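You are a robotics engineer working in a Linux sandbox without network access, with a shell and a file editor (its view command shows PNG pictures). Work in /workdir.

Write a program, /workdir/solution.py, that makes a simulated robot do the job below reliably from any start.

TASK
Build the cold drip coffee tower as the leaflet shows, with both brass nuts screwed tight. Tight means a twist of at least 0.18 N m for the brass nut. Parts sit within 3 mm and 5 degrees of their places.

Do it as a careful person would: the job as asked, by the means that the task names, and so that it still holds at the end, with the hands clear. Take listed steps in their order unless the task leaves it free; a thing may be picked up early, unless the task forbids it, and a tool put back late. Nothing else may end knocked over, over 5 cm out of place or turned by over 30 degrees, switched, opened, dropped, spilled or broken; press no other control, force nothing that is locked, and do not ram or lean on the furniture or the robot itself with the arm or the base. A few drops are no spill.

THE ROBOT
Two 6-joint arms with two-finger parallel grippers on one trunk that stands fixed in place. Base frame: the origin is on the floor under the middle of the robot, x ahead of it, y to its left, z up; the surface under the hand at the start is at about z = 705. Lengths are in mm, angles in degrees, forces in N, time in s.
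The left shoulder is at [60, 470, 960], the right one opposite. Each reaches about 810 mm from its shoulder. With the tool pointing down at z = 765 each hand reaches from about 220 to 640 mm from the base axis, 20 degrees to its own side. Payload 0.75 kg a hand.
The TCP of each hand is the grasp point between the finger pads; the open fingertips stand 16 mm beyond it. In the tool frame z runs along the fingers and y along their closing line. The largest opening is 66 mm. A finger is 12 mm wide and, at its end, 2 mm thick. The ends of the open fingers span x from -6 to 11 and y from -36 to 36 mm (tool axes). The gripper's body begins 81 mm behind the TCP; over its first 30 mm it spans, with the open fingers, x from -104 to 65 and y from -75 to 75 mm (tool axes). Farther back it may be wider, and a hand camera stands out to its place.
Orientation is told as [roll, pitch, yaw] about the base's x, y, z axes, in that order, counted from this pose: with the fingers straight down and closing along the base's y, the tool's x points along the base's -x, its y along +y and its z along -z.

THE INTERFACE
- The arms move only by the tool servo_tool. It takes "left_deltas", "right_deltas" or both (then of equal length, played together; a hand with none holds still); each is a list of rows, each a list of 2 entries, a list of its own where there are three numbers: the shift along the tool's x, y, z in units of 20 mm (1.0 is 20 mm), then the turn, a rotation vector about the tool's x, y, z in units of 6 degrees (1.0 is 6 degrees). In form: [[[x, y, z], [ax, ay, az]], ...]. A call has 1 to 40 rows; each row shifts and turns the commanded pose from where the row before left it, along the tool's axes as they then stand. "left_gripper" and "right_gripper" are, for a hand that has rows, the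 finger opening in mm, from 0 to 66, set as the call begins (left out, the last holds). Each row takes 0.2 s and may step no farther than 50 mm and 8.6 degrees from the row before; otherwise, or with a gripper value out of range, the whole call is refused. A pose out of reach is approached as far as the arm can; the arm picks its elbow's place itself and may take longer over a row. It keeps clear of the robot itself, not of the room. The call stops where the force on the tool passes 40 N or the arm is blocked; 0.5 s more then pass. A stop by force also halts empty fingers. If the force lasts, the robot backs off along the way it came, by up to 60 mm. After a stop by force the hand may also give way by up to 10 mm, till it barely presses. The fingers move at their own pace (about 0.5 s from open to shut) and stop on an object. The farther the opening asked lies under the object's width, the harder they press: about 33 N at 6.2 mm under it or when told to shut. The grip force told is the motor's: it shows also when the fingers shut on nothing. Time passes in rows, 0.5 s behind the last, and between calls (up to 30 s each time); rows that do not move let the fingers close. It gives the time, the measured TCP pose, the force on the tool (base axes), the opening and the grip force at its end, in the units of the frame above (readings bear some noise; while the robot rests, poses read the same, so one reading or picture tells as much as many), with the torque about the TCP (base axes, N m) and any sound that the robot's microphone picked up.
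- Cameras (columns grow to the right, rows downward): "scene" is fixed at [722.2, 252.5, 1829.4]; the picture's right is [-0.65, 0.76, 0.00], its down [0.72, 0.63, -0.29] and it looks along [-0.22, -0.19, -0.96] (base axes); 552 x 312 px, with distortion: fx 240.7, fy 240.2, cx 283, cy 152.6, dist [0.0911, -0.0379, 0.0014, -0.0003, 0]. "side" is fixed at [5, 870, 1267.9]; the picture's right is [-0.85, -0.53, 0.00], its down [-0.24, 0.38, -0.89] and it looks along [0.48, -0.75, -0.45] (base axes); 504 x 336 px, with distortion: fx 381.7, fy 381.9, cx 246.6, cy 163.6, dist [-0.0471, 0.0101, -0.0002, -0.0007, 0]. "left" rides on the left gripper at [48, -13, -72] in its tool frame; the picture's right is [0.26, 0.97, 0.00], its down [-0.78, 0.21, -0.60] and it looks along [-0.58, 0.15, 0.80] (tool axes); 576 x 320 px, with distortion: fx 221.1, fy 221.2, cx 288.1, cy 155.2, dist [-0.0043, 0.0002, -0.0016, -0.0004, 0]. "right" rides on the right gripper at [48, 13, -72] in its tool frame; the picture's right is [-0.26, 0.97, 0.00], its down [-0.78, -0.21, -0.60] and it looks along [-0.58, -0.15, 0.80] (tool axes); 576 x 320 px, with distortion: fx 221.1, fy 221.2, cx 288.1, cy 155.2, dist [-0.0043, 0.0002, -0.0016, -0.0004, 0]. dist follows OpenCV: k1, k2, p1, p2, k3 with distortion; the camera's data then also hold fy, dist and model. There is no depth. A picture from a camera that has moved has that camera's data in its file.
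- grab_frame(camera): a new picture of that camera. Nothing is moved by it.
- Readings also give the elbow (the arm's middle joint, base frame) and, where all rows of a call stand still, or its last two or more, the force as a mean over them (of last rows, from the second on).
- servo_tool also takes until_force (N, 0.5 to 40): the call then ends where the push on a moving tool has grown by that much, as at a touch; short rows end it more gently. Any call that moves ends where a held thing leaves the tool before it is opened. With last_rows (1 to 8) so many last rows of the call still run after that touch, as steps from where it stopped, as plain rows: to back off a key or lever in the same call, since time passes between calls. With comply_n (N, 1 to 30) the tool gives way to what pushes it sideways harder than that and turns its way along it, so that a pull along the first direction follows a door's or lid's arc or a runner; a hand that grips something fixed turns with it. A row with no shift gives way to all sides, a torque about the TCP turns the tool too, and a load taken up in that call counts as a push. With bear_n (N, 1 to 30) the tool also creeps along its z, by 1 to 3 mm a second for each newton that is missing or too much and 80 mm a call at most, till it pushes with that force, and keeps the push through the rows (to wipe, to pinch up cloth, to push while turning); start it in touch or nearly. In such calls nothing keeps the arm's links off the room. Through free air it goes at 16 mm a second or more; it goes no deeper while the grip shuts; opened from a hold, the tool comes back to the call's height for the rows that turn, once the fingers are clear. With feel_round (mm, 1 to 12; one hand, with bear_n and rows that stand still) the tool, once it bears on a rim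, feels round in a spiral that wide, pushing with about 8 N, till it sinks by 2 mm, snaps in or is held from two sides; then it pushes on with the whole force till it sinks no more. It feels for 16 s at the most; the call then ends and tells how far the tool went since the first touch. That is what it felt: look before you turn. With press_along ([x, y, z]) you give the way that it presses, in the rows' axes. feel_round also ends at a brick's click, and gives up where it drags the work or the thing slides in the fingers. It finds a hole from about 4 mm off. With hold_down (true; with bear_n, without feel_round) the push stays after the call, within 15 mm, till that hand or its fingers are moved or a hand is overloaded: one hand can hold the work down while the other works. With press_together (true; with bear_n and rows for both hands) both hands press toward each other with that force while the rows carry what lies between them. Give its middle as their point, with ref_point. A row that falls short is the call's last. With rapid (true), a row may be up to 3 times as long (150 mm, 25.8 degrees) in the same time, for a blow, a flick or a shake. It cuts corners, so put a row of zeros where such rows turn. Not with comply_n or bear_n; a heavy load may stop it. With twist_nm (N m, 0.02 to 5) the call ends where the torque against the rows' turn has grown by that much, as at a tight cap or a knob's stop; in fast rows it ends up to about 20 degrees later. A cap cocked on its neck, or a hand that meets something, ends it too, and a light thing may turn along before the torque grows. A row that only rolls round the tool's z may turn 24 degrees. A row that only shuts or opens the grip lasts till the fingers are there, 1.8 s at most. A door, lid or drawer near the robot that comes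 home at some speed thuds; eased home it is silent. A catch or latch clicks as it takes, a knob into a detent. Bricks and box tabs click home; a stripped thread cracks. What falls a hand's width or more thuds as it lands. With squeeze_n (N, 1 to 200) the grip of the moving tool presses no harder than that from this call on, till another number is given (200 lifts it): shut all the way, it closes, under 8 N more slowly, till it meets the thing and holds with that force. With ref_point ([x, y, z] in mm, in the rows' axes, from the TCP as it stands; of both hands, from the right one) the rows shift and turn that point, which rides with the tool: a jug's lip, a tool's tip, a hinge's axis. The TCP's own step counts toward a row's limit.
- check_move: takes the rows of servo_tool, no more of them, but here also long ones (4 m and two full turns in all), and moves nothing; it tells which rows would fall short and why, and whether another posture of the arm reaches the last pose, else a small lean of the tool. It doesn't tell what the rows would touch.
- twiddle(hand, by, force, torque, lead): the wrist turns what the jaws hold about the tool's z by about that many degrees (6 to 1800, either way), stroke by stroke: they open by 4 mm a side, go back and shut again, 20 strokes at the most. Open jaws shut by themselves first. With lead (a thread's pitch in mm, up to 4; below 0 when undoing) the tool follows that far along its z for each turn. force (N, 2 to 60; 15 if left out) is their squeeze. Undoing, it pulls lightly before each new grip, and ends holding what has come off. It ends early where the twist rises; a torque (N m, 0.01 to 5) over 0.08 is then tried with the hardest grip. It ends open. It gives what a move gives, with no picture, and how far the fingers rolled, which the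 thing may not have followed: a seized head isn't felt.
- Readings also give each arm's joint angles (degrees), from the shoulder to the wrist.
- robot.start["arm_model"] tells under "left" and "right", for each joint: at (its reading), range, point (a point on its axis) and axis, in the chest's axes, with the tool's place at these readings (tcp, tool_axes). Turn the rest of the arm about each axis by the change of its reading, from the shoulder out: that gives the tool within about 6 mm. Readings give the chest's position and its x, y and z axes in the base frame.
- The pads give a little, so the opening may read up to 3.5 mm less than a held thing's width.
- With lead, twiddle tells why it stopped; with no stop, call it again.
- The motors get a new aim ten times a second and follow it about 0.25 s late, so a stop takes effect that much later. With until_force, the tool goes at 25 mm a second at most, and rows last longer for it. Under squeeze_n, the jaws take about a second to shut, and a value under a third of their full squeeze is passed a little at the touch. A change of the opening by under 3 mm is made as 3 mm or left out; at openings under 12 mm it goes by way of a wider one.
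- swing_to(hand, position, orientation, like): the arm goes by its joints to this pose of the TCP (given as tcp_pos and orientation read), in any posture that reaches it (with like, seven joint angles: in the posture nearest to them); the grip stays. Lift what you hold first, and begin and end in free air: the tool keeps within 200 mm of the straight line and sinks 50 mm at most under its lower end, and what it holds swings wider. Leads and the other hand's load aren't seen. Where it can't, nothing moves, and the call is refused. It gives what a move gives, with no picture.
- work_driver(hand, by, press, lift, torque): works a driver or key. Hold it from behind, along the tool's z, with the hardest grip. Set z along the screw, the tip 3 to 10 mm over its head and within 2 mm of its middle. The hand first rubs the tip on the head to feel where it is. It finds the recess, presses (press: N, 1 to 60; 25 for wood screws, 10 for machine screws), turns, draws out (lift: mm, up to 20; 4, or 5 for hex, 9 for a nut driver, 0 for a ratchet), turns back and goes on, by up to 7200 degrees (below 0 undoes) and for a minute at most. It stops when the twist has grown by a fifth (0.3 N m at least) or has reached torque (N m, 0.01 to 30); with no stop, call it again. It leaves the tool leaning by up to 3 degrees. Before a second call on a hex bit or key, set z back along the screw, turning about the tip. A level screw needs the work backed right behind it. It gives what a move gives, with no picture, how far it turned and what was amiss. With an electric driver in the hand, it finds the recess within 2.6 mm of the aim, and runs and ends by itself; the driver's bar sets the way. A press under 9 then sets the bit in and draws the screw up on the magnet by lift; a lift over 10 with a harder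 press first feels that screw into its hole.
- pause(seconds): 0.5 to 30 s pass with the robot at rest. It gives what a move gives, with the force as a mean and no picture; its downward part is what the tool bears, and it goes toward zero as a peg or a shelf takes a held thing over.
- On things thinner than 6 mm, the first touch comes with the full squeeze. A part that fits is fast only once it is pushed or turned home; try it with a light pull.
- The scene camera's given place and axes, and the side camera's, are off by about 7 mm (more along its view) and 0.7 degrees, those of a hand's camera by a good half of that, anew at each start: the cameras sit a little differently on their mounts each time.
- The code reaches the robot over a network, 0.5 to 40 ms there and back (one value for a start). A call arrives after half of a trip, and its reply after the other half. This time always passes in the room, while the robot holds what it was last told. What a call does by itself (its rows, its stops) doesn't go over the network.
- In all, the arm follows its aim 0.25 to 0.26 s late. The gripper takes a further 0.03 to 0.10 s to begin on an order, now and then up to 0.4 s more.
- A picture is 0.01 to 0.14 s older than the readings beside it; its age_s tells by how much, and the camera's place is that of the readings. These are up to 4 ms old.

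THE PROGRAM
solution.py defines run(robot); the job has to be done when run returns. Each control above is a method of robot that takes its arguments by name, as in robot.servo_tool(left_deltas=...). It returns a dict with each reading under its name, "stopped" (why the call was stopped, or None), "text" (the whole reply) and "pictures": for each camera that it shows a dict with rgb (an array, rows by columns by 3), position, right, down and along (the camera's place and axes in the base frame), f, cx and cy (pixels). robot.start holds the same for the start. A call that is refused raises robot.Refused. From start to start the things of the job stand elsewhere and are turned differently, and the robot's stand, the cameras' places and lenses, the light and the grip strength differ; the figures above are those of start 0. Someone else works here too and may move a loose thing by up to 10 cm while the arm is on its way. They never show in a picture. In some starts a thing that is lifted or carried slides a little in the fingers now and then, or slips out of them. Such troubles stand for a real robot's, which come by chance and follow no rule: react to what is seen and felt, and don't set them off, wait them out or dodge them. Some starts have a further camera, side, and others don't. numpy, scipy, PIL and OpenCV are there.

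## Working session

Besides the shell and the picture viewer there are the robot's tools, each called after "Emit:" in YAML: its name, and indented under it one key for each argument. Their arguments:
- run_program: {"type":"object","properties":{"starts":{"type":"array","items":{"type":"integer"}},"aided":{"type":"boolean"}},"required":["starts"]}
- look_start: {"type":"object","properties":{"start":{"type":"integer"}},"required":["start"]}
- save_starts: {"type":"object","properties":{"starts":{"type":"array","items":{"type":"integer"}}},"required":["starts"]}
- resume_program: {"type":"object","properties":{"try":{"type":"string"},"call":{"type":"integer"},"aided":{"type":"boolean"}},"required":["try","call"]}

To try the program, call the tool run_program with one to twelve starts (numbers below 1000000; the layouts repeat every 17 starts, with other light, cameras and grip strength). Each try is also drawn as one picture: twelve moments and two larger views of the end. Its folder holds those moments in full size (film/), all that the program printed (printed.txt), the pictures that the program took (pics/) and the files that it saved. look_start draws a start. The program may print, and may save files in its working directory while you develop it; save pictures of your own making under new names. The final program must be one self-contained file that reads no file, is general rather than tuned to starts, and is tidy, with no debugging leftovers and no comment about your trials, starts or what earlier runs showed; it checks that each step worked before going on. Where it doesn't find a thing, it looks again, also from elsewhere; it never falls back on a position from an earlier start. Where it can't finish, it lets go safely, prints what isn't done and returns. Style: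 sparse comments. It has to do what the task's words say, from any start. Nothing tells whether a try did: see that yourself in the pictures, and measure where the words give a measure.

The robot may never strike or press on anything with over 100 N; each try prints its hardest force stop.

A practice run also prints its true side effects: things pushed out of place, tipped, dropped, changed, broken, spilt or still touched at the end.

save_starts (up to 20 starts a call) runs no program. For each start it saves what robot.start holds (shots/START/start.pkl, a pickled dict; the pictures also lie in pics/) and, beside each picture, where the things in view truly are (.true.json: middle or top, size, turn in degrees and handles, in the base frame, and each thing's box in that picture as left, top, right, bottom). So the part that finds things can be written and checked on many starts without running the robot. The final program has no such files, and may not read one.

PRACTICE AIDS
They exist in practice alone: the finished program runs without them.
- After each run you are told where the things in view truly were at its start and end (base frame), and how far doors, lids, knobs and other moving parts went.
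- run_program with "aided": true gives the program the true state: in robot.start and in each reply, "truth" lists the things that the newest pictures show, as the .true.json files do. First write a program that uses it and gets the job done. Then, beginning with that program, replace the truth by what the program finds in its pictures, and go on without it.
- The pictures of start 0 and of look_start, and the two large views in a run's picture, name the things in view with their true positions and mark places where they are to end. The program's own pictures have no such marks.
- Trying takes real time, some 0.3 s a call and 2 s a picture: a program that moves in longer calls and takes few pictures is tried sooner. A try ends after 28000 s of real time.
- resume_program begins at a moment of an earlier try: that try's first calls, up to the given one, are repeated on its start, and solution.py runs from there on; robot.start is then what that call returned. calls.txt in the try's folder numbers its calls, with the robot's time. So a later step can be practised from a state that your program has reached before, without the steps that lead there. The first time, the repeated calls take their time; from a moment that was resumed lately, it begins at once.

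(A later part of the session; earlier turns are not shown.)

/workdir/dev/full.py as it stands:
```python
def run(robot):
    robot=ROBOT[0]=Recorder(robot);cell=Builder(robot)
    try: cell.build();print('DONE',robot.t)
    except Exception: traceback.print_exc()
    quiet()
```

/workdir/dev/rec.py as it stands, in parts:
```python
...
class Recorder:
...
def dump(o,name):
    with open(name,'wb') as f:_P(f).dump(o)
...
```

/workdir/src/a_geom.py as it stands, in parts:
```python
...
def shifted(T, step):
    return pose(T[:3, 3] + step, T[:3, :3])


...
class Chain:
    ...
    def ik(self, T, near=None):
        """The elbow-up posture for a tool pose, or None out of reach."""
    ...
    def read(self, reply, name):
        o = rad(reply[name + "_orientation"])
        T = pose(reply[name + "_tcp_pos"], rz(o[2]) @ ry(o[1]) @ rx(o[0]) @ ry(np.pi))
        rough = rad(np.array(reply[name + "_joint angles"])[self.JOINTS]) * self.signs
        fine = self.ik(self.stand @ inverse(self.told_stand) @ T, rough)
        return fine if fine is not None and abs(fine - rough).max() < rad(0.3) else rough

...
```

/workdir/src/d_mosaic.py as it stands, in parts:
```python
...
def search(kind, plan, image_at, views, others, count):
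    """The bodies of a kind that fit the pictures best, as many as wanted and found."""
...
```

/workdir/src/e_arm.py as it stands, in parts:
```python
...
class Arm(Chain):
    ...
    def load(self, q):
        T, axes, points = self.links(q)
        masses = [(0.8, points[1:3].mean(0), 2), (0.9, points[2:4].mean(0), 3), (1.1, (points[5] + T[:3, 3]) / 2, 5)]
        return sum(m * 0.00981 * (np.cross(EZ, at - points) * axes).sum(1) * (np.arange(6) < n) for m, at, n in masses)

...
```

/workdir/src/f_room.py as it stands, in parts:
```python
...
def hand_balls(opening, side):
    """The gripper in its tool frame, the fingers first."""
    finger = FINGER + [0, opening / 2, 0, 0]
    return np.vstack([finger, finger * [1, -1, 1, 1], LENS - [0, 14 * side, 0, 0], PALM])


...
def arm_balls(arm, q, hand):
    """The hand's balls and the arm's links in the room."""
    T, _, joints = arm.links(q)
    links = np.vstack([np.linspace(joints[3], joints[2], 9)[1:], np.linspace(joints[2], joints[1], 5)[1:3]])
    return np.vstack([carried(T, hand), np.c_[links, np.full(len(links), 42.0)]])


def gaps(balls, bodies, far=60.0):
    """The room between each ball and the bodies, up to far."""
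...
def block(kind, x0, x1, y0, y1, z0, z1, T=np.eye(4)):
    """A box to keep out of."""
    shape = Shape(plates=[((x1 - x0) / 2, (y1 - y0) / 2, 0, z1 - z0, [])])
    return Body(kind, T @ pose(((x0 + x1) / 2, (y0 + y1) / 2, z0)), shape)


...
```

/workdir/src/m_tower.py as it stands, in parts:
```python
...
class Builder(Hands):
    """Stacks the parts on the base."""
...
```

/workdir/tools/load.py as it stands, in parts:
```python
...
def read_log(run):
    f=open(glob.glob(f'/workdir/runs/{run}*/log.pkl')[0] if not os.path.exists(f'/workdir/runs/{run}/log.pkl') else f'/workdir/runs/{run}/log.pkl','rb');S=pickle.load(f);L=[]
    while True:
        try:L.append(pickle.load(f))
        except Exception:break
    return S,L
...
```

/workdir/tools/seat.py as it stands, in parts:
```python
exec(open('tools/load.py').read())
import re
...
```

```bash
cd /workdir; cat > /tmp/t.py <<'E'
exec(open('tools/load.py').read())
import re
O=pickle.load(open('runs/029_start38/out.pkl','rb'));S,L=read_log('029');r=Recorder.__new__(Recorder);r.__dict__.update(start=S);cell=Builder(r);A={a.name:a for a in cell.arms}
print(collections.Counter(re.sub(r'[-\d.]+','#',t)[:110] for _,_,t in O).most_common(8))
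D=[]
for h,T,t in O:
    m=re.search(r"short: row 8 \(row 8: the arm would meet the robot's body; short by ([\d.]+) mm",t)
    if m: D.append((A[h],shifted(T,[float(m[1]),0,0]),1))
    elif 'short' not in t: D.append((A[h],T,0))
print(len(D),sum(d[2] for d in D));pickle.dump([(d[0].name,d[1],d[2]) for d in D],open('ck/keepout.pkl','wb'))
B=np.array([arm_balls(a,a.ik(T),hand_balls(66,a.side)) for a,T,_ in D]);hit=np.array([d[2] for d in D])>0
for x1 in (150,165,180,195):
  for z1 in (790,810,830,850,870):
    g=gaps(B+[0,0,500,0],[block('p',-250,x1,-700,700,1100,z1+500)],200).min(1)
    print(x1,z1,'boundary gap',np.quantile(g[hit],[0,.1,.5,.9,1]),'free min',np.sort(g[~hit])[:3])
g=gaps(B+[0,0,500,0],[block('p',-250,180,-700,700,1100,1330)],200)
for k in np.flatnonzero(hit)[np.argsort(-g.min(1)[hit])][::9]:
    a,T,_=D[k];print(T[:3,3],'z',T[:3,2],'x',T[:3,0],'gap',g[k].min().round(),np.vstack([hand_balls(66,a.side),np.zeros((10,4))])[g[k].argmin()],B[k,g[k].argmin(),:3])
E
python /tmp/t.py
```

```text
[("right hand would fall short: row # (row #: the arm would meet the robot's body; short by # mm and # degrees; n", 214), ("left hand would fall short: row # (row #: the arm would meet the robot's body; short by # mm and # degrees; no", 211), ('every row is in reach', 13), ('right hand would fall short: row # (row #: joint # at its end (# is at the shoulder); short by # mm and # degr', 2)]
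438 425
150 790 boundary gap [-1.16 29.39 38.32 47.08 84.14] free min [-29.64   1.93  15.41]
150 810 boundary gap [-4.67 26.19 32.24 37.72 65.83] free min [-40.06   1.93  15.11]
150 830 boundary gap [-4.67 20.07 27.83 32.56 54.55] free min [-43.25   1.93  15.11]
150 850 boundary gap [-12.02  12.27  25.19  31.57  48.21] free min [-43.41   1.93  15.11]
150 870 boundary gap [-24.39   3.97  23.02  31.15  39.96] free min [-50.03 -10.15   4.96]
165 790 boundary gap [-8.67 14.52 24.67 34.99 79.84] free min [-38.84 -13.07   0.41]
165 810 boundary gap [-18.85  12.    18.08  24.85  60.4 ] free min [-48.48 -13.07   0.11]
165 830 boundary gap [-19.67   7.61  13.88  18.24  47.08] free min [-53.19 -13.07   0.11]
165 850 boundary gap [-21.19  -0.13  10.91  16.68  33.21] free min [-56.5  -13.07   0.11]
165 870 boundary gap [-28.56  -6.59   8.54  16.31  32.08] free min [-56.5  -13.07   0.11]
180 790 boundary gap [-19.58  -0.03  10.98  23.29  77.94] free min [-46.75 -28.07 -14.48]
180 810 boundary gap [-24.83  -2.87   4.27  13.36  57.97] free min [-55.67 -28.07 -14.74]
180 830 boundary gap [-34.67  -5.04   0.15   4.81  38.01] free min [-61.04 -28.07 -14.89]
180 850 boundary gap [-34.67 -11.08  -2.7    2.14  32.08] free min [-64.58 -28.07 -14.89]
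180 870 boundary gap [-38.58 -17.79  -4.87   1.47  18.21] free min [-69.28 -28.07 -14.89]
195 790 boundary gap [-29.98 -12.86  -1.63  11.92  71.23] free min [-51.51 -43.07 -29.22]
195 810 boundary gap [-34.58 -15.67  -7.88   1.58  57.87] free min [-64.23 -43.07 -29.59]
195 830 boundary gap [-44.73 -18.54 -13.19  -5.72  37.87] free min [-69.56 -43.07 -29.89]
195 850 boundary gap [-49.67 -21.46 -16.05 -11.92  17.87] free min [-73.6  -43.07 -29.89]
195 870 boundary gap [-49.67 -28.28 -18.41 -13.28  12.8 ] free min [-76.44 -43.07 -29.89]
[297.62 422.86 796.6 ] z [ 0.24  0.05 -0.97] x [0.95 0.21 0.25] gap 38.0 [ -90.05  -14.9  -105.87    9.  ] [183.58 413.25 876.87]
[ 321.02 -224.85  750.27] z [ 0.27 -0.06 -0.96] x [ 0.94 -0.22  0.27] gap 10.0 [ -94.5   14.9 -114.6    9. ] [ 198.51 -211.32  834.49]
[ 325.39 -102.7   747.59] z [ 0.34 -0.1  -0.94] x [ 0.9  -0.27  0.35] gap 9.0 [ -94.5   14.9 -114.6    9. ] [197.77 -79.4  821.45]
[299.82 -92.54 749.22] z [ 0.26  0.25 -0.93] x [0.67 0.65 0.36] gap 7.0 [ -94.5  -14.9 -114.6    9. ] [ 196.19 -171.3   822.33]
[302.98 -69.65 747.69] z [ 0.25 -0.19 -0.95] x [ 0.75 -0.58  0.31] gap 5.0 [ -94.5   14.9 -114.6    9. ] [194.44  -4.93 827.18]
[ 256.91 -245.2   767.74] z [ 0.09 -0.25 -0.96] x [-0.31  0.91 -0.27] gap 4.0 [  9.9 -68.9 -81.1   9. ] [ 181.58 -237.82  843.2 ]
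[239.23 578.79 767.22] z [ 0.01 -0.01 -1.  ] x [ 0.75 -0.66  0.01] gap 4.0 [-17.1  49.  -49.   10. ] [193.63 553.53 815.98]
[230.38 301.9  784.53] z [-0.13 -0.1  -0.99] x [-0.77 -0.61  0.17] gap 3.0 [ 18.9  49.  -49.   10. ] [191.79 333.83 836.01]
[ 239.01 -369.33  789.33] z [ 0.02 -0.02 -1.  ] x [-0.72  0.69 -0.03] gap 3.0 [ 18.9 -49.  -49.   10. ] [ 190.4  -390.73  837.68]
[ 237.93 -518.53  769.44] z [-0.02  0.02 -1.  ] x [-0.76  0.65  0.03] gap 3.0 [ 18.9 -49.  -49.   10. ] [ 192.63 -544.2   818.93]
[245.37 250.87 790.54] z [ 0.07 -0.11 -0.99] x [-0.5   0.86 -0.13] gap 2.0 [ 18.9 -49.  -49.   10. ] [190.41 247.76 836.68]
[ 222.57 -365.76  762.12] z [-0.38 -0.63 -0.68] x [ 0.35  0.58 -0.74] gap 2.0 [-13.75 -47.75 -37.     8.92] [ 191.05 -325.64  797.26]
[210.81 -79.98 777.11] z [-0.44  0.29 -0.85] x [ 0.71 -0.47 -0.52] gap 2.0 [-13.75  47.75 -37.     8.92] [ 190.82 -124.02  815.83]
[215.34 585.38 775.92] z [-0.36  0.27 -0.89] x [ 0.72 -0.53 -0.45] gap 2.0 [-13.75  47.75 -37.     8.92] [190.64 544.28 815.16]
[240.15  82.89 782.87] z [-0.05 -0.16 -0.99] x [ 0.31  0.94 -0.17] gap 2.0 [-17.1 -49.  -49.   10. ] [190.89  89.97 834.03]
[219.55 404.1  757.39] z [-0.25 -0.14 -0.96] x [-0.83 -0.48  0.29] gap 2.0 [ 18.9  49.  -49.   10. ] [191.51 444.48 809.76]
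[241.07 417.26 763.23] z [-0.05 -0.15 -0.99] x [-0.33 -0.93  0.16] gap 1.0 [ 18.9  49.  -49.   10. ] [191.32 423.59 814.66]
[213.62 191.07 793.57] z [ 0.11  0.01 -0.99] x [0.99 0.13 0.11] gap 1.0 [-13.75 -47.75 -37.     8.92] [190.12 236.21 828.9 ]
[ 264.63 -179.72  772.85] z [ 0.18 -0.43 -0.88] x [-0.34  0.81 -0.47] gap 1.0 [  9.9 -68.9 -81.1   9. ] [ 182.85 -163.26  839.67]
[ 218.3  -401.96  747.57] z [-0.31  0.22 -0.93] x [-0.76  0.53  0.38] gap 1.0 [ 16.51 -47.75 -37.     8.92] [ 189.89 -440.37  788.07]
[ 242.9  -211.16  782.46] z [ 0.    0.01 -1.  ] x [-0.22 -0.97 -0.01] gap 1.0 [ 18.9  49.  -49.   10. ] [ 190.78 -219.15  831.24]
[ 214.26 -220.83  760.6 ] z [-0.21  0.07 -0.98] x [-0.92  0.33  0.22] gap 1.0 [ 18.9 -49.  -49.   10. ] [ 190.69 -264.44  812.57]
[191.67 552.1  796.47] z [-0.39 -0.03 -0.92] x [ 0.92  0.08 -0.4 ] gap 1.0 [ -1.   -35.    14.     1.78] [182.3  586.43 784.01]
[225.19 286.86 783.92] z [-0.32 -0.72 -0.62] x [ 0.25  0.56 -0.79] gap 0.0 [  0.  -68.9 -81.1   9. ] [188.47 373.39 833.8 ]
[ 222.87 -142.86  789.69] z [ 0.13  0.03 -0.99] x [0.96 0.24 0.13] gap 0.0 [-17.1 -49.  -49.   10. ] [ 188.05 -101.13  835.95]
[244.78 200.48 756.51] z [-0.14  0.41 -0.9 ] x [ 0.29 -0.85 -0.44] gap -0.0 [ -9.9  68.9 -81.1   9. ] [187.95 153.35 833.78]
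[ 236.26 -531.95  727.94] z [-0.21  0.36 -0.91] x [-0.45  0.79  0.42] gap -0.0 [  9.9 -68.9 -81.1   9. ] [ 188.69 -587.66  805.75]
[206.53  -5.67 782.99] z [-0.1  -0.01 -1.  ] x [ 0.99  0.11 -0.1 ] gap -1.0 [-17.1 -49.  -49.   10. ] [188.84  41.64 833.41]
[ 236.15 -371.18  795.67] z [-0.01  0.07 -1.  ] x [ 0.11 -0.99 -0.07] gap -1.0 [-13.75  47.75 -37.     8.92] [ 187.48 -365.3   833.56]
[244.26 618.78 746.69] z [-0.14  0.34 -0.93] x [ 0.35 -0.86 -0.37] gap -1.0 [ -9.9  68.9 -81.1   9. ] [188.11 573.87 825.77]
[246.04 178.51 741.97] z [-0.07 -0.12 -0.99] x [-0.51 -0.85  0.14] gap -1.0 [  9.9  68.9 -81.1   9. ] [187.96 215.61 823.65]
[248.6  151.52 755.74] z [ 0.06 -0.07 -1.  ] x [-0.66  0.74 -0.1 ] gap -1.0 [  9.9 -68.9 -81.1   9. ] [185.5  118.72 835.53]
[ 236.32 -131.12  785.66] z [-0.02  0.3  -0.95] x [-0.05  0.95  0.3 ] gap -1.0 [  0.9 -49.  -49.   10. ] [ 188.13 -147.42  832.72]
[219.05  69.47 788.3 ] z [ 0.22 -0.01 -0.98] x [-0.97  0.04 -0.22] gap -2.0 [ 18.9 -49.  -49.   10. ] [188.    21.57 831.9 ]
[289.4   50.13 732.5 ] z [ 0.5   0.53 -0.69] x [-0.47 -0.5  -0.73] gap -2.0 [  -6.    0. -160.   38.] [211.81 -30.9  846.73]
[197.02 -13.4  726.11] z [-0.44 -0.14 -0.89] x [ 0.85  0.26 -0.46] gap -2.0 [ -1.   -35.    14.     1.78] [179.6   17.84 714.15]
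[ 251.08 -462.24  733.69] z [-0.06 -0.38 -0.92] x [ 0.14  0.91 -0.38] gap -3.0 [ -9.9 -68.9 -81.1   9. ] [ 186.48 -429.66  812.35]
[ 243.46 -191.1   734.93] z [-0.13  0.31 -0.94] x [-0.35  0.87  0.34] gap -3.0 [  9.9 -68.9 -81.1   9. ] [ 186.31 -233.53  814.66]
[223.79 203.09 787.62] z [ 0.28  0.03 -0.96] x [-0.95 -0.1  -0.28] gap -3.0 [ 18.9  49.  -49.   10. ] [187.09 248.63 829.32]
[ 252.09 -433.87  753.4 ] z [-0.04 -0.52 -0.85] x [ 0.06  0.85 -0.52] gap -3.0 [ -9.9 -68.9 -81.1   9. ] [ 185.67 -395.23  827.67]
[199.98 340.01 795.71] z [-0.32 -0.08 -0.94] x [-0.91 -0.23  0.33] gap -4.0 [ 14.64  45.   -26.     7.38] [183.71 382.29 825.08]
[252.92 536.7  734.25] z [-0.01 -0.6  -0.8 ] x [ 0.01  0.8  -0.6 ] gap -4.0 [ -9.9 -68.9 -81.1   9. ] [184.72 578.54 805.12]
[267.37 121.56 792.46] z [ 0.46  0.02 -0.89] x [-0.89 -0.05 -0.46] gap -5.0 [ 58.9 -10.1 -77.1   9. ] [180.39 106.97 834.15]
[240.29 317.48 755.62] z [ 0.14  0.08 -0.99] x [-0.86 -0.48 -0.16] gap -6.0 [ 58.9 -10.1 -85.9   9. ] [182.91 273.59 831.32]
[ 213.09 -317.51  739.72] z [-0.33 -0.07 -0.94] x [-0.92 -0.21  0.34] gap -7.0 [ 58.9  17.9 -77.1   9. ] [ 180.26 -306.64  832.13]
[275.8   98.36 787.74] z [ 0.56  0.07 -0.82] x [-0.82 -0.1  -0.57] gap -8.0 [ 58.9 -10.1 -85.9   9. ] [180.51  76.78 825.19]
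[216.33 584.77 731.7 ] z [-0.19 -0.19 -0.96] x [-0.67 -0.69  0.27] gap -14.0 [  9.9  68.9 -81.1   9. ] [175.19 641.34 812.51]
[ 206.56 -615.11  756.32] z [-0.03  0.04 -1.  ] x [-0.65  0.76  0.05] gap -31.0 [ 18.9 -49.  -49.   10. ] [ 158.64 -634.52  806.19]
```

```bash
cd /workdir && ls && wc -l src/*.py dev/rec.py dev/full.py && cat mk.sh && cat tools/ed.py
```

```text
ck
dev
mk.sh
pics
runs
shots
solution.py
src
src_old4
src_old5
start0
tools
v
   202 src/a_geom.py
   176 src/b_shapes.py
   177 src/c_view.py
   129 src/d_fit.py
    82 src/d_locate.py
   174 src/d_mosaic.py
   193 src/e_arm.py
   102 src/f_room.py
   208 src/g_cell.py
    63 src/h_grasp.py
   112 src/k_hands.py
   450 src/m_tower.py
    68 dev/rec.py
     5 dev/full.py
  2141 total
#!/bin/sh
# usage: mk.sh [dev files...]  -> solution.py
cd /workdir && cat src/[a-y]_*.py "$@" > solution.py && python -c "compile(open('solution.py').read(),'s','exec')"
import re
def sub(f,*pairs):
    f='/workdir/'+f;s=open(f).read()
    for a,b in zip(pairs[::2],pairs[1::2]):
        assert s.count(a)==1,(f,s.count(a),a[:70]);s=s.replace(a,b)
    open(f,'w').write(s)
def put(f,name,new,indent=4):
    "replace def/method by name"
    f='/workdir/'+f;s=open(f).read();p=' '*indent
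    m=re.search(rf'^{p}def {name}\(.*?(?=^ {{0,{indent}}}\S|\Z)',s,re.S|re.M);assert m,name
    old=m.group(0);tail=old[len(old.rstrip('\n')):]
    s=s[:m.start()]+(new.strip('\n')+tail if new.strip() else '')+s[m.end():]
    open(f,'w').write(s)
```

```bash
cd /workdir && cat src/a_geom.py src/b_shapes.py src/e_arm.py
```

```text
"""Builds the cold drip coffee tower with two arms, guided by the hand cameras."""
import collections
import copy
import functools
import itertools

import cv2
import numpy as np
from scipy.ndimage import distance_transform_edt, map_coordinates
from scipy.sparse.csgraph import dijkstra
from scipy.spatial import ConvexHull
from scipy.spatial.distance import cdist

cv2.setNumThreads(1)

TABLE = 705.0
EX, EY, EZ = np.eye(3)
rad, deg, norm = np.radians, np.degrees, np.linalg.norm


class Trouble(Exception):
    """A step did not work."""


# ---------------------------------------------------------------- geometry

def unit(v):
    return v / np.maximum(norm(v, axis=-1, keepdims=True), 1e-12)


def rot(vector):
    return cv2.Rodrigues(np.asarray(vector, float))[0]


def rotvec(R):
    v = np.array([R[2, 1] - R[1, 2], R[0, 2] - R[2, 0], R[1, 0] - R[0, 1]]) / 2
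    sine, cosine = norm(v), (np.trace(R) - 1) / 2
    if cosine < -0.99:
        return cv2.Rodrigues(np.ascontiguousarray(R))[0].ravel()
    return v * np.arctan2(sine, cosine) / max(sine, 1e-12)


def rx(a):
    c, s = np.cos(a), np.sin(a)
    return np.array([[1, 0, 0], [0, c, -s], [0, s, c]])


def ry(a):
    c, s = np.cos(a), np.sin(a)
    return np.array([[c, 0, s], [0, 1, 0], [-s, 0, c]])


def rz(a):
    c, s = np.cos(a), np.sin(a)
    return np.array([[c, -s, 0], [s, c, 0], [0, 0, 1]])


def squared_up(R):
    u, _, v = np.linalg.svd(np.asarray(R, float))
    return u @ v


def pose(p=(0, 0, 0), R=np.eye(3)):
    T = np.eye(4)
    T[:3, :3], T[:3, 3] = R, p
    return T


def inverse(T):
    return pose(-T[:3, :3].T @ T[:3, 3], T[:3, :3].T)


def apply(T, points):
    return np.asarray(points, float) @ T[:3, :3].T + T[:3, 3]


def shifted(T, step):
    return pose(T[:3, 3] + step, T[:3, :3])


def nudged(T, x):
    """T shifted by x[:3] and turned about its own origin by x[3:], both in the outer axes."""
    return pose(T[:3, 3] + x[:3], rot(x[3:]) @ T[:3, :3])


def difference(A, B):
    """The nudge that takes B to A."""
    return np.r_[A[:3, 3] - B[:3, 3], rotvec(A[:3, :3] @ B[:3, :3].T)]


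def angle(a, b):
    return np.arccos(np.clip(unit(a) @ unit(b), -1, 1))


def turn_onto(a, b):
    axis = np.cross(a, b)
    if norm(axis) < 1e-9:
        axis = np.cross(a, EX if abs(a[0]) < 0.9 else EY)
    return rot(unit(axis) * angle(a, b))


def spin(a):
    return pose(R=rz(a))


def levelled(T):
    """The pose stood upright about its origin."""
    return pose(T[:3, 3], turn_onto(T[:3, 2], EZ) @ T[:3, :3])


def wrap(a):
    return (a + np.pi) % (2 * np.pi) - np.pi


def cross_matrices(v):
    o = np.zeros(len(v))
    return np.stack([o, -v[:, 2], v[:, 1], v[:, 2], o, -v[:, 0], -v[:, 1], v[:, 0], o], 1).reshape(-1, 3, 3)


def camera_pose(picture):
    return pose(picture["position"], squared_up(np.array([picture[k] for k in ("right", "down", "along")]).T))


# ---------------------------------------------------------------- kinematics

class Chain:
    """One arm's kinematics. Angles are radians, signed alike for both arms."""

    JOINTS = [0, 1, 3, 4, 5, 6]

    def __init__(self, start, name):
        model = start["arm_model"][name]
        chest = np.round(start["chest position"])
        points = np.array(model["point"])[self.JOINTS] + chest
        flip = np.sign(model["axis"][0][2])
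        self.signs = np.array([flip, 1, 1, flip, 1, flip])
        self.limits = rad(np.array(model["range"])[self.JOINTS])
        at = rad(np.array(model["at"])[self.JOINTS]) * self.signs
        tool = pose(model["tcp"] + chest, squared_up(np.array(model["tool_axes"]).T))
        self.told_stand = self.stand = pose(points[1])
        upper = (rz(at[0]) @ ry(at[1])).T @ (points[2] - points[1])
        self.upper, self.bend = norm(upper), np.arctan2(upper[0], upper[2])
        self.fore = norm(points[4] - points[2])
        self.hand = norm(tool[:3, 3] - points[4])
        self.told_mount = inverse(tool) @ camera_pose(start["pictures"][name])
        self.mount = self.told_mount.copy()
        self.offsets = np.zeros(6)

    @property
    def shoulder(self):
        return self.stand[:3, 3]

    def links(self, q):
        """Tool pose, joint axes and a point on each axis."""
        waist = self.stand[:3, :3] @ rz(q[0])
        elbow = self.shoulder + self.upper * waist @ ry(q[1] + self.bend)[:, 2]
        fore = waist @ ry(q[1] + q[2])
        wrist = elbow + self.fore * fore[:, 2]
        rolled = fore @ rz(q[3])
        R = rolled @ ry(q[4]) @ rz(q[5])
        axes = np.array([waist[:, 2], waist[:, 1], waist[:, 1], fore[:, 2], rolled[:, 1], R[:, 2]])
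        points = np.array([self.shoulder, self.shoulder, elbow, wrist, wrist, wrist])
        return pose(wrist + self.hand * R[:, 2], R), axes, points

    def fk(self, q):
        return self.links(q)[0]

    def jacobian(self, q, point=None):
        T, axes, points = self.links(q)
        return np.r_[np.cross(axes, (T[:3, 3] if point is None else point) - points).T, axes.T]

    def ik(self, T, near=None):
        """The elbow-up posture for a tool pose, or None out of reach."""
        w = (T[:3, 3] - self.hand * T[:3, 2] - self.shoulder) @ self.stand[:3, :3]
        d = norm(w)
        if not abs(self.upper - self.fore) + 1 < d < self.upper + self.fore - 0.01:
            return None
        q0, slope = np.arctan2(w[1], w[0]), np.arctan2(np.hypot(w[0], w[1]), w[2])
        upper = slope - np.arccos((self.upper ** 2 + d * d - self.fore ** 2) / (2 * self.upper * d))
        fore = slope + np.arccos((self.fore ** 2 + d * d - self.upper ** 2) / (2 * self.fore * d))
        M = (self.stand[:3, :3] @ rz(q0) @ ry(fore)).T @ T[:3, :3]
        q = np.array([q0, upper - self.bend, fore - upper + self.bend, np.arctan2(M[1, 2], M[0, 2]),
                      np.arccos(np.clip(M[2, 2], -1, 1)), np.arctan2(M[2, 1], -M[2, 0])])
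        if near is not None and abs(wrap(q[3] - near[3])) > np.pi / 2:
            q[3:] = wrap(q[3] + np.pi), -q[4], wrap(q[5] + np.pi)
        return q

    def slack(self, q):
        """How far the posture stays from the joint limits, the stretched elbow and the straight wrist."""
        told = q - self.offsets
        return min((told - self.limits[:, 0]).min(), (self.limits[:, 1] - told).min(),
                   q[2] - self.bend - rad(14), q[4] - rad(14), rad(115) - abs(q[3]))

    def read(self, reply, name):
        o = rad(reply[name + "_orientation"])
        T = pose(reply[name + "_tcp_pos"], rz(o[2]) @ ry(o[1]) @ rx(o[0]) @ ry(np.pi))
        rough = rad(np.array(reply[name + "_joint angles"])[self.JOINTS]) * self.signs
        fine = self.ik(self.stand @ inverse(self.told_stand) @ T, rough)
        return fine if fine is not None and abs(fine - rough).max() < rad(0.3) else rough

    def camera(self, told):
        return self.fk(told + self.offsets) @ self.mount


# ---------------------------------------------------------------- shapes

class Shape:
    """A rigid thing of upright tubes (r_in, r_out, z0, z1[, x]) and plates (dx, dy, z0, z1, holes as (x, r))."""

    def __init__(self, tubes=(), plates=(), wires=(), rings=()):
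        self.tubes = np.array([(*t, 0)[:5] for t in tubes], float).reshape(-1, 5)
        self.plates = plates
        rings = list(rings) + [(r, z, t[4]) for t in self.tubes for r in t[:2] for z in t[2:4] if r > 0]
        lines = list(wires)
        for dx, dy, z0, z1, holes in plates:
            rings += [(r, z, x) for x, r in holes for z in (z0, z1)]
            corners = itertools.product((-dx, dx), (-dy, dy), (z0, z1))
            lines += [(a, b) for a, b in itertools.combinations(corners, 2) if np.count_nonzero(np.subtract(a, b)) == 1]
        self.rings = [ring for ring in rings if rings.count(ring) == 1]
        pieces = []
        for r, z, x in self.rings:
            a = np.linspace(0, 2 * np.pi, int(max(24, r * 5)), endpoint=False)
            out = np.c_[np.cos(a), np.sin(a), 0 * a]
            pieces.append(np.c_[r * out + [x, 0, z], np.cross(EZ, out) * r * a[1]])
        pieces += [self.line(a, b) for a, b in lines]
        self.fixed = np.vstack(pieces)
        self.corners = self.fixed[ConvexHull(self.fixed[:, :3], qhull_options="QJ").vertices, :3]
        low, high = self.fixed[:, :3].min(0), self.fixed[:, :3].max(0)
        self.middle, self.height = (low + high) / 2, high[2]
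        self.radius = norm(self.fixed[:, :3] - self.middle, axis=1).max()

    @staticmethod
    def line(a, b):
        n = int(norm(np.subtract(b, a)) / 1.2) + 1
        step = np.subtract(b, a) / n
        return np.c_[a + step * (np.arange(n)[:, None] + 0.5), np.tile(step, (n, 1))]

    def edges(self, eye):
        """Points on the edges and outlines seen from the eye, each with the step to its neighbour."""
        pieces = [self.fixed]
        for _, r, z0, z1, x in self.tubes:
            away = np.hypot(eye[0] - x, eye[1])
            if away > r * 1.02:
                for a in np.arctan2(eye[1], eye[0] - x) + np.array([1, -1]) * np.arccos(r / away):
                    u, v = x + r * np.cos(a), r * np.sin(a)
                    pieces.append(self.line((u, v, z0), (u, v, z1)))
        both = np.vstack(pieces)
        return both[:, :3], both[:, 3:]

    def blocks(self, points, eye, skin=0.25):
        """Which of the straight ways from the points to the eye pass through the thing."""
        d = eye - points
        d = np.where(abs(d) < 1e-6, 1e-6, d)
        hit = np.zeros(len(points), bool)
        for r0, r1, z0, z1, x in self.tubes:
            t = np.clip((np.array([[z0 + skin], [z1 - skin]]) - points[:, 2]) / d[:, 2], 0, 1)
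            p, a = points[:, :2] - [x, 0], (d[:, :2] ** 2).sum(1)
            b, c = (p * d[:, :2]).sum(1), (p * p).sum(1)
            nearest = np.clip(-b / a, t.min(0), t.max(0))
            hit |= ((t[0] != t[1]) & ((a * nearest + 2 * b) * nearest + c < (r1 - skin) ** 2)
                    & (((a * t + 2 * b) * t + c).max(0) > (r0 + skin) ** 2))
        for dx, dy, z0, z1, holes in self.plates:
            box = np.array([[[skin - dx, skin - dy, z0 + skin]], [[dx - skin, dy - skin, z1 - skin]]])
            t = (box - points) / d
            t = np.clip([t.min(0).max(1), t.max(0).min(1)], 0, 1)
            inside = t[0] < t[1]
            ends = points[:, :2] + t[:, :, None] * d[:, :2]
            for x, r in holes:
                inside &= norm(ends - [x, 0], axis=2).max(0) > r + skin
            hit |= inside
        return hit

    def distance(self, points):
        x, y, z = points.T
        least = np.full(len(points), np.inf)
        for r0, r1, z0, z1, at in self.tubes:
            r = np.hypot(x - at, y)
            least = np.minimum(least, outside(np.maximum(r - r1, r0 - r) if r0 else r - r1, np.maximum(z0 - z, z - z1)))
        for dx, dy, z0, z1, holes in self.plates:
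            flat = outside(abs(x) - dx, abs(y) - dy)
            for at, r in holes:
                flat = np.maximum(flat, r - np.hypot(x - at, y))
            least = np.minimum(least, outside(flat, np.maximum(z0 - z, z - z1)))
        return least

    def balls(self):
        """Balls (x, y, z, r) that roughly make up the outside."""
        balls = [filled(-dx, dx, -dy, dy, z0, z1, 6) for dx, dy, z0, z1, _ in self.plates]
        for _, r, z0, z1, x in self.tubes:
            small = min(r, 5, (z1 - z0) / 2 + 1)
            turns = np.linspace(0, 2 * np.pi, int((r - small) * 0.8) + 1, endpoint=False)
            balls.append([(x + (r - small) * np.cos(a), (r - small) * np.sin(a), z, small)
                          for z in spread(z0, z1, small, 2.5) for a in turns])
        return np.vstack(balls)


class Hull:
    """A convex shape that only hides things."""

    def __init__(self, corners, skin=1.5):
        self.planes = ConvexHull(corners).equations - [0, 0, 0, skin]
        self.middle = np.mean(corners, axis=0)
        self.radius = norm(corners - self.middle, axis=1).max() + 2 * skin

    def blocks(self, points, eye):
        rate = (eye - points) @ self.planes[:, :3].T + 1e-9
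        t = -(points @ self.planes[:, :3].T + self.planes[:, 3]) / rate
        return np.where(rate < 0, t, 0).max(1).clip(0) < np.where(rate > 0, t, 1).min(1).clip(max=1)


def outside(a, b):
    return np.hypot(np.maximum(a, 0), np.maximum(b, 0)) + np.minimum(np.maximum(a, b), 0)


def spread(a, b, r, pitch=1.3):
    if b - a <= 2 * r:
        return [(a + b) / 2]
    return np.linspace(a + 0.9 * r, b - 0.9 * r, int((b - a - 1.8 * r) / (pitch * r)) + 2)


def filled(x0, x1, y0, y1, z0, z1, r):
    return np.array(list(itertools.product(spread(x0, x1, r), spread(y0, y1, r), spread(z0, z1, r), [r])))


class Body:
    """A shape at a pose."""

    def __init__(self, kind, T, shape=None):
        self.kind, self.shape, self.T = kind, shape or SHAPES[kind], T
        self.score, self.seen = 0.0, 0

    @property
    def middle(self):
        return apply(self.T, self.shape.middle)

    @property
    def tilt(self):
        return angle(self.T[:3, 2], EZ)

    def blocks(self, points, eye):
        d = eye - points
        t = np.clip(((self.middle - points) * d).sum(1) / (d * d).sum(1), 0, 1)
        near = norm(points + t[:, None] * d - self.middle, axis=1) < self.shape.radius
        if near.any():
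            back = inverse(self.T)
            near[near] = self.shape.blocks(apply(back, points[near]), apply(back, eye))
        return near


ROD = 75.0
SHAPES = {
    "base": Shape([t + (x,) for x in (-ROD, ROD) for t in ((0, 7, 25, 105), (0, 4, 105, 223))],
                  [(100, 60, 0, 25, [])], rings=[(30, 25, 0)]),
    "jar": Shape([(0, 28.5, 0, 3), (26.3, 28.5, 3, 62)]),
    "strainer": Shape([(0, 24.7, 0, 2), (21.8, 24.7, 2, 7), (21.8, 29, 7, 17)]),
    "shelf": Shape(plates=[(95, 27, 0, 10, [(0, 17.5), (-ROD, 5.5), (ROD, 5.5)])]),
    "cup": Shape([(3, 16.3, 0, 16), (3, 27, 16, 19.5), (24.7, 27, 19.5, 64)]),
    "filter": Shape([(0, 23, 0, 3), (0, 4, 3, 66)]),
    "spreader": Shape([(4.8, 23.3, 0, 6), (4.8, 27, 6, 15)]),
    "sleeve": Shape([(4.8, 9, 0, 84)]),
    "nut": Shape([(4.2, 8.3, 0, 5), (4.2, 14, 5, 16)]),
    "tank": Shape([(4, 16.3, 0, 14), (4, 28.5, 14, 17), (26.2, 28.5, 17, 74)]),
    "valve": Shape([(0, 4, 0, 22), (0, 7, 22, 26), (0, 3.5, 26, 79.5), (0, 6.5, 79.5, 100)]),
    "lid": Shape([(7.4, 24.8, 0, 5.7), (7.4, 28.5, 5.7, 15)]),
    "board": Shape(plates=[(122.5, 170, 0, 9, [])]),
}
SOCKETS = {"sleeve": Shape([(0, 14, 0, 9)]), "valve": Shape([(0, 9, 0, 20)])}

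FINGER_EDGES = np.array([[(13.01, 11.32, -7.11), (8.99, 2.95, 12.47)], [(8.39, 0.16, 15.86), (0.16, 0.07, 15.56)],
                         [(-3.11, 0.46, 11.17), (-10.16, 2.38, -8.98)]])


def finger_pieces(opening):
    tip = [(x, y, 16) for x in (-1.5, 9) for y in (0, 2.5)]
    mid = [(x, y, -33) for x in (-19, 18) for y in (6, 22)]
    bump = [(x, y, z) for x, z in ((17, -33), (26, -42), (26, -52), (-24, -52), (-19, -33)) for y in (6, 26)]
    root = [(x, y, z) for x in (-24, 19) for y in (6, 26) for z in (-52, -81)]
    return [(np.array(p, float) + [0, opening / 2, 0]) * [1, side, 1] for side in (1, -1) for p in (tip + mid, bump, root)]


# ---------------------------------------------------------------- moving an arm

STILL = [[0.0, 0.0, 0.0], [0.0, 0.0, 0.0]]
OPEN = 66.0


class Arm(Chain):
    """An arm that is steered in true poses, with its joints' sag and friction made up for."""

    def __init__(self, robot, name, arms):
        super().__init__(robot.start, name)
        self.robot, self.name, self.arms = robot, name, arms
        self.side = 1 if name == "left" else -1
        self.aim, self.way, self.held = None, np.ones(6), None
        self.learnt = np.zeros((2, 6))
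        self.note(robot.start)

    def note(self, reply):
        self.told = self.read(reply, self.name)
        self.opening = float(reply[self.name + "_opening"])

    def call(self, control, **options):
        try:
            reply = getattr(self.robot, control)(**options)
        except self.robot.Refused as refusal:
            raise Trouble(f"the {self.name} arm refused a move: {refusal}")
        for arm in self.arms:
            arm.note(reply)
        return reply

    @property
    def q(self):
        return self.told + self.offsets

    @property
    def T(self):
        return self.fk(self.q)

    def lag(self, q, way):
        """How far the joints stay from their command when they last moved that way."""
        load = self.load(q)
        friction = rad([0.33, 0.3, 0.35, 0.25, 0.15, 0.5] + abs(load) * [0, 0.06, 0.04, 0, 0, 0])
        learnt = self.learnt[0] * (1 - way) / 2 + self.learnt[1] * (1 + way) / 2
        return rad(load * [0, 0.125, 0.13, 0.45, 0.4, 0]) - friction * way + learnt

    def load(self, q):
        T, axes, points = self.links(q)
        masses = [(0.8, points[1:3].mean(0), 2), (0.9, points[2:4].mean(0), 3), (1.1, (points[5] + T[:3, 3]) / 2, 5)]
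        return sum(m * 0.00981 * (np.cross(EZ, at - points) * axes).sum(1) * (np.arange(6) < n) for m, at, n in masses)

    def reach(self, T):
        q = self.ik(T)
        if q is None:
            raise Trouble(f"a pose is out of the {self.name} arm's reach")
        return q

    def learn(self, T, gain=0.6):
        """Takes what the arm misses a pose by into the lag, little of the restless height; gives that miss."""
        error = difference(self.T, T)[:3]
        miss = self.q - self.reach(shifted(T, 0.4 * error[2] * EZ))
        if abs(miss).max() < rad(2.5):
            self.learnt[(self.way > 0).astype(int), np.arange(6)] += gain * miss
            self.learnt = self.learnt.clip(-rad(1.2), rad(1.2))
        return error

    def aims_through(self, poses, bias=0.0):
        postures, aims = [self.reach(T) for T in poses], []
        for a, b in zip(postures, postures[1:]):
            self.way = np.where(abs(b - a) > rad(0.1) / len(poses), np.sign(b - a), self.way)
            aims.append(self.command(b + bias, self.way))
        return aims

    def advance(self, step, stride=4.0):
        """Shifts the tool on from where it stands, keeping the joints' present lead."""
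        T, n = self.T, int(norm(step) / stride) + 1
        bias = self.reach(self.aim) - self.reach(self.command(self.q, self.way))
        return self.send(self.aims_through([shifted(T, step * k / n) for k in range(n + 1)], bias), 1)

    def line(self, T, stride=10.0, start=None, rest=1, **options):
        """Moves the tool straight to a pose."""
        start = self.T if start is None else start
        x = difference(T, start)
        n = int(max(norm(x[:3]), 3 * deg(norm(x[3:]))) / stride) + 1
        return self.send(self.aims_through([nudged(start, x * k / n) for k in range(n + 1)]), rest, **options)

    def glide(self, T, last=14.0):
        """Moves straight to a pose and corrects the lag shortly before it."""
        x = difference(T, self.T)
        near = nudged(T, -x * min(0.6, last / norm(x[:3])))
        self.line(near, 12)
        self.learn(near, 0.8)
        return self.line(T, 6, near)

    def sink(self, T, within=0.6, tries=4):
        """Comes down on a pose, every joint moving as it will go on, till the readings agree."""
        way = np.where(np.linalg.solve(self.jacobian(self.reach(T)), np.r_[-EZ, 0, 0, 0]) < 0, -1.0, 1.0)
        back = -rad([0.9, 1.5, 1.6, 1.2, 1.0, 1.6]) * way
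        for attempt in range(tries):
            self.way = way
            self.send([self.command(self.reach(shifted(T, up * EZ)) + back * (k < 2), way)
                       for k, up in enumerate((14, 14, 14, 8.5, 4, 0))], 1)
            error = self.learn(T, 0.45 if attempt else 0.8)
            say("      sink", error)  # DEV
            if norm(error[:2]) < within * (1 + 0.2 * attempt) and abs(error[2]) < 4:
                break

    def stir(self, T, radii):
        """Circles round a pose, once for each radius, and ends on it."""
        ring = [shifted(T, r * rz(a)[:, 0]) for r in radii for a in np.arange(8) * np.pi / 4]
        return self.send(self.aims_through([T] + ring + [T]), 1)

    def roll(self, angle, rest=0):
        """Turns the last joint alone; gives the twist that the tool then exerts."""
        n = int(abs(deg(angle)) / 23.9) + 1
        rows = [[[0, 0, 0], [0, 0, deg(angle) / n / 6]]] * n
        self.way[5], self.aim = np.sign(angle), self.aim @ pose(R=rz(angle))
        return -self.T[:3, 2] @ self.play(rows + [STILL] * rest)[self.name + "_wrist_torque"]

    def relax(self):
        self.send([self.command(self.q, np.zeros(6))], 1)

    def command(self, q, way):
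        return self.fk(q - self.offsets - self.lag(q, way))

    def anchor(self):
        """Sets the commanded pose anew, to hold the arm where it is."""
        q = self.told - self.lag(self.q, np.zeros(6))
        self.aim = self.fk(q)
        T = self.told_stand @ inverse(self.stand) @ self.aim
        R = T[:3, :3] @ ry(np.pi)
        turns = deg([np.arctan2(R[2, 1], R[2, 2]), -np.arcsin(R[2, 0]), np.arctan2(R[1, 0], R[0, 0])])
        self.call("swing_to", hand=self.name, position=T[:3, 3].tolist(), orientation=turns.tolist(),
                  like=np.insert(deg(q) * self.signs, 2, 0).tolist())

    def astray(self):
        """Whether the arm stands farther from its command than sag and friction explain."""
        q = self.ik(self.aim)
        return q is None or abs(wrap(self.told - q - self.lag(self.q, self.way))).max() > rad(2.5)

    def rows(self, aims):
        rows = []
        for aim in aims:
            x = difference(aim, self.aim)
            n = int(max(norm(x[:3]) / 48, deg(norm(x[3:])) / 8.4)) + 1
            for _ in range(n):
                back = self.aim[:3, :3].T
                rows.append([(back @ x[:3] / n / 20).tolist(), (back @ deg(x[3:]) / n / 6).tolist()])
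                self.aim = nudged(self.aim, x / n)
        return rows

    def play(self, rows, **options):
        for k in range(0, len(rows), 40):
            reply = self.call("servo_tool", **{self.name + "_deltas": rows[k:k + 40]}, **options)
            if reply["stopped"]:
                self.anchor()
                raise Trouble(f"the {self.name} arm was stopped: {reply['stopped']}")
        return reply

    def send(self, aims, rest=0, **options):
        return self.play(self.rows(aims) + [STILL] * rest, **options)

    def follow(self, path, rest=1):
        """Goes through these postures, resting a moment at each."""
        aims, a, stride = [], self.q, 32.0 if self.held is None else 24.0
        for b in path:
            self.way = np.where(abs(b - a) > rad(0.05), np.sign(b - a), self.way)
            steps = np.linspace(a, b, 9)
            moves = np.array([difference(self.fk(v), self.fk(u)) for u, v in zip(steps, steps[1:])])
            n = int(8 * max(norm(moves[:, :3], axis=1).max() / stride, deg(norm(moves[:, 3:], axis=1)).max() / 7.5)) + 1
            aims += [self.command(a + (b - a) * min(k / n, 1), self.way) for k in range(1, n + 2)]
            a = b
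        return self.send(aims, rest - 1)

    def grip(self, opening, rest=3, **options):
        return self.send([], rest, **{self.name + "_gripper": float(opening)}, **options)

    def look(self):
        picture = self.robot.grab_frame(camera=self.name)["pictures"][self.name]
        return View(picture, self, self.told.copy(), self.opening)

    def hand_pose(self, x, y, z, heading, lean, roll=0):
        """A pose given for the right arm, mirrored for the left."""
        flip = -self.side
        return pose((x, y * flip, z), rz(rad(heading) * flip) @ rx(rad(roll) * flip) @ ry(rad(180 - lean)))


PARK = (260, -520, 1010, 0, 0)
SURVEY = [(220, -210, 990, 10, -5, -5), (410, -130, 1040, -10, -20, 5), (440, -50, 1010, -40, -5, 10),
          (420, -100, 1010, -70, -30, 20), (440, -510, 1010, -170, -35, 0), (450, -420, 1040, -20, -30, 20),
          (230, -210, 1010, 90, -25, -10), (400, -110, 1010, 140, -35, 15), (470, -520, 1040, 90, -10, 10),
          (450, -470, 1040, 170, -35, 20), (410, -520, 990, 110, -20, -10), (260, -560, 990, 10, -10, 20)]
```

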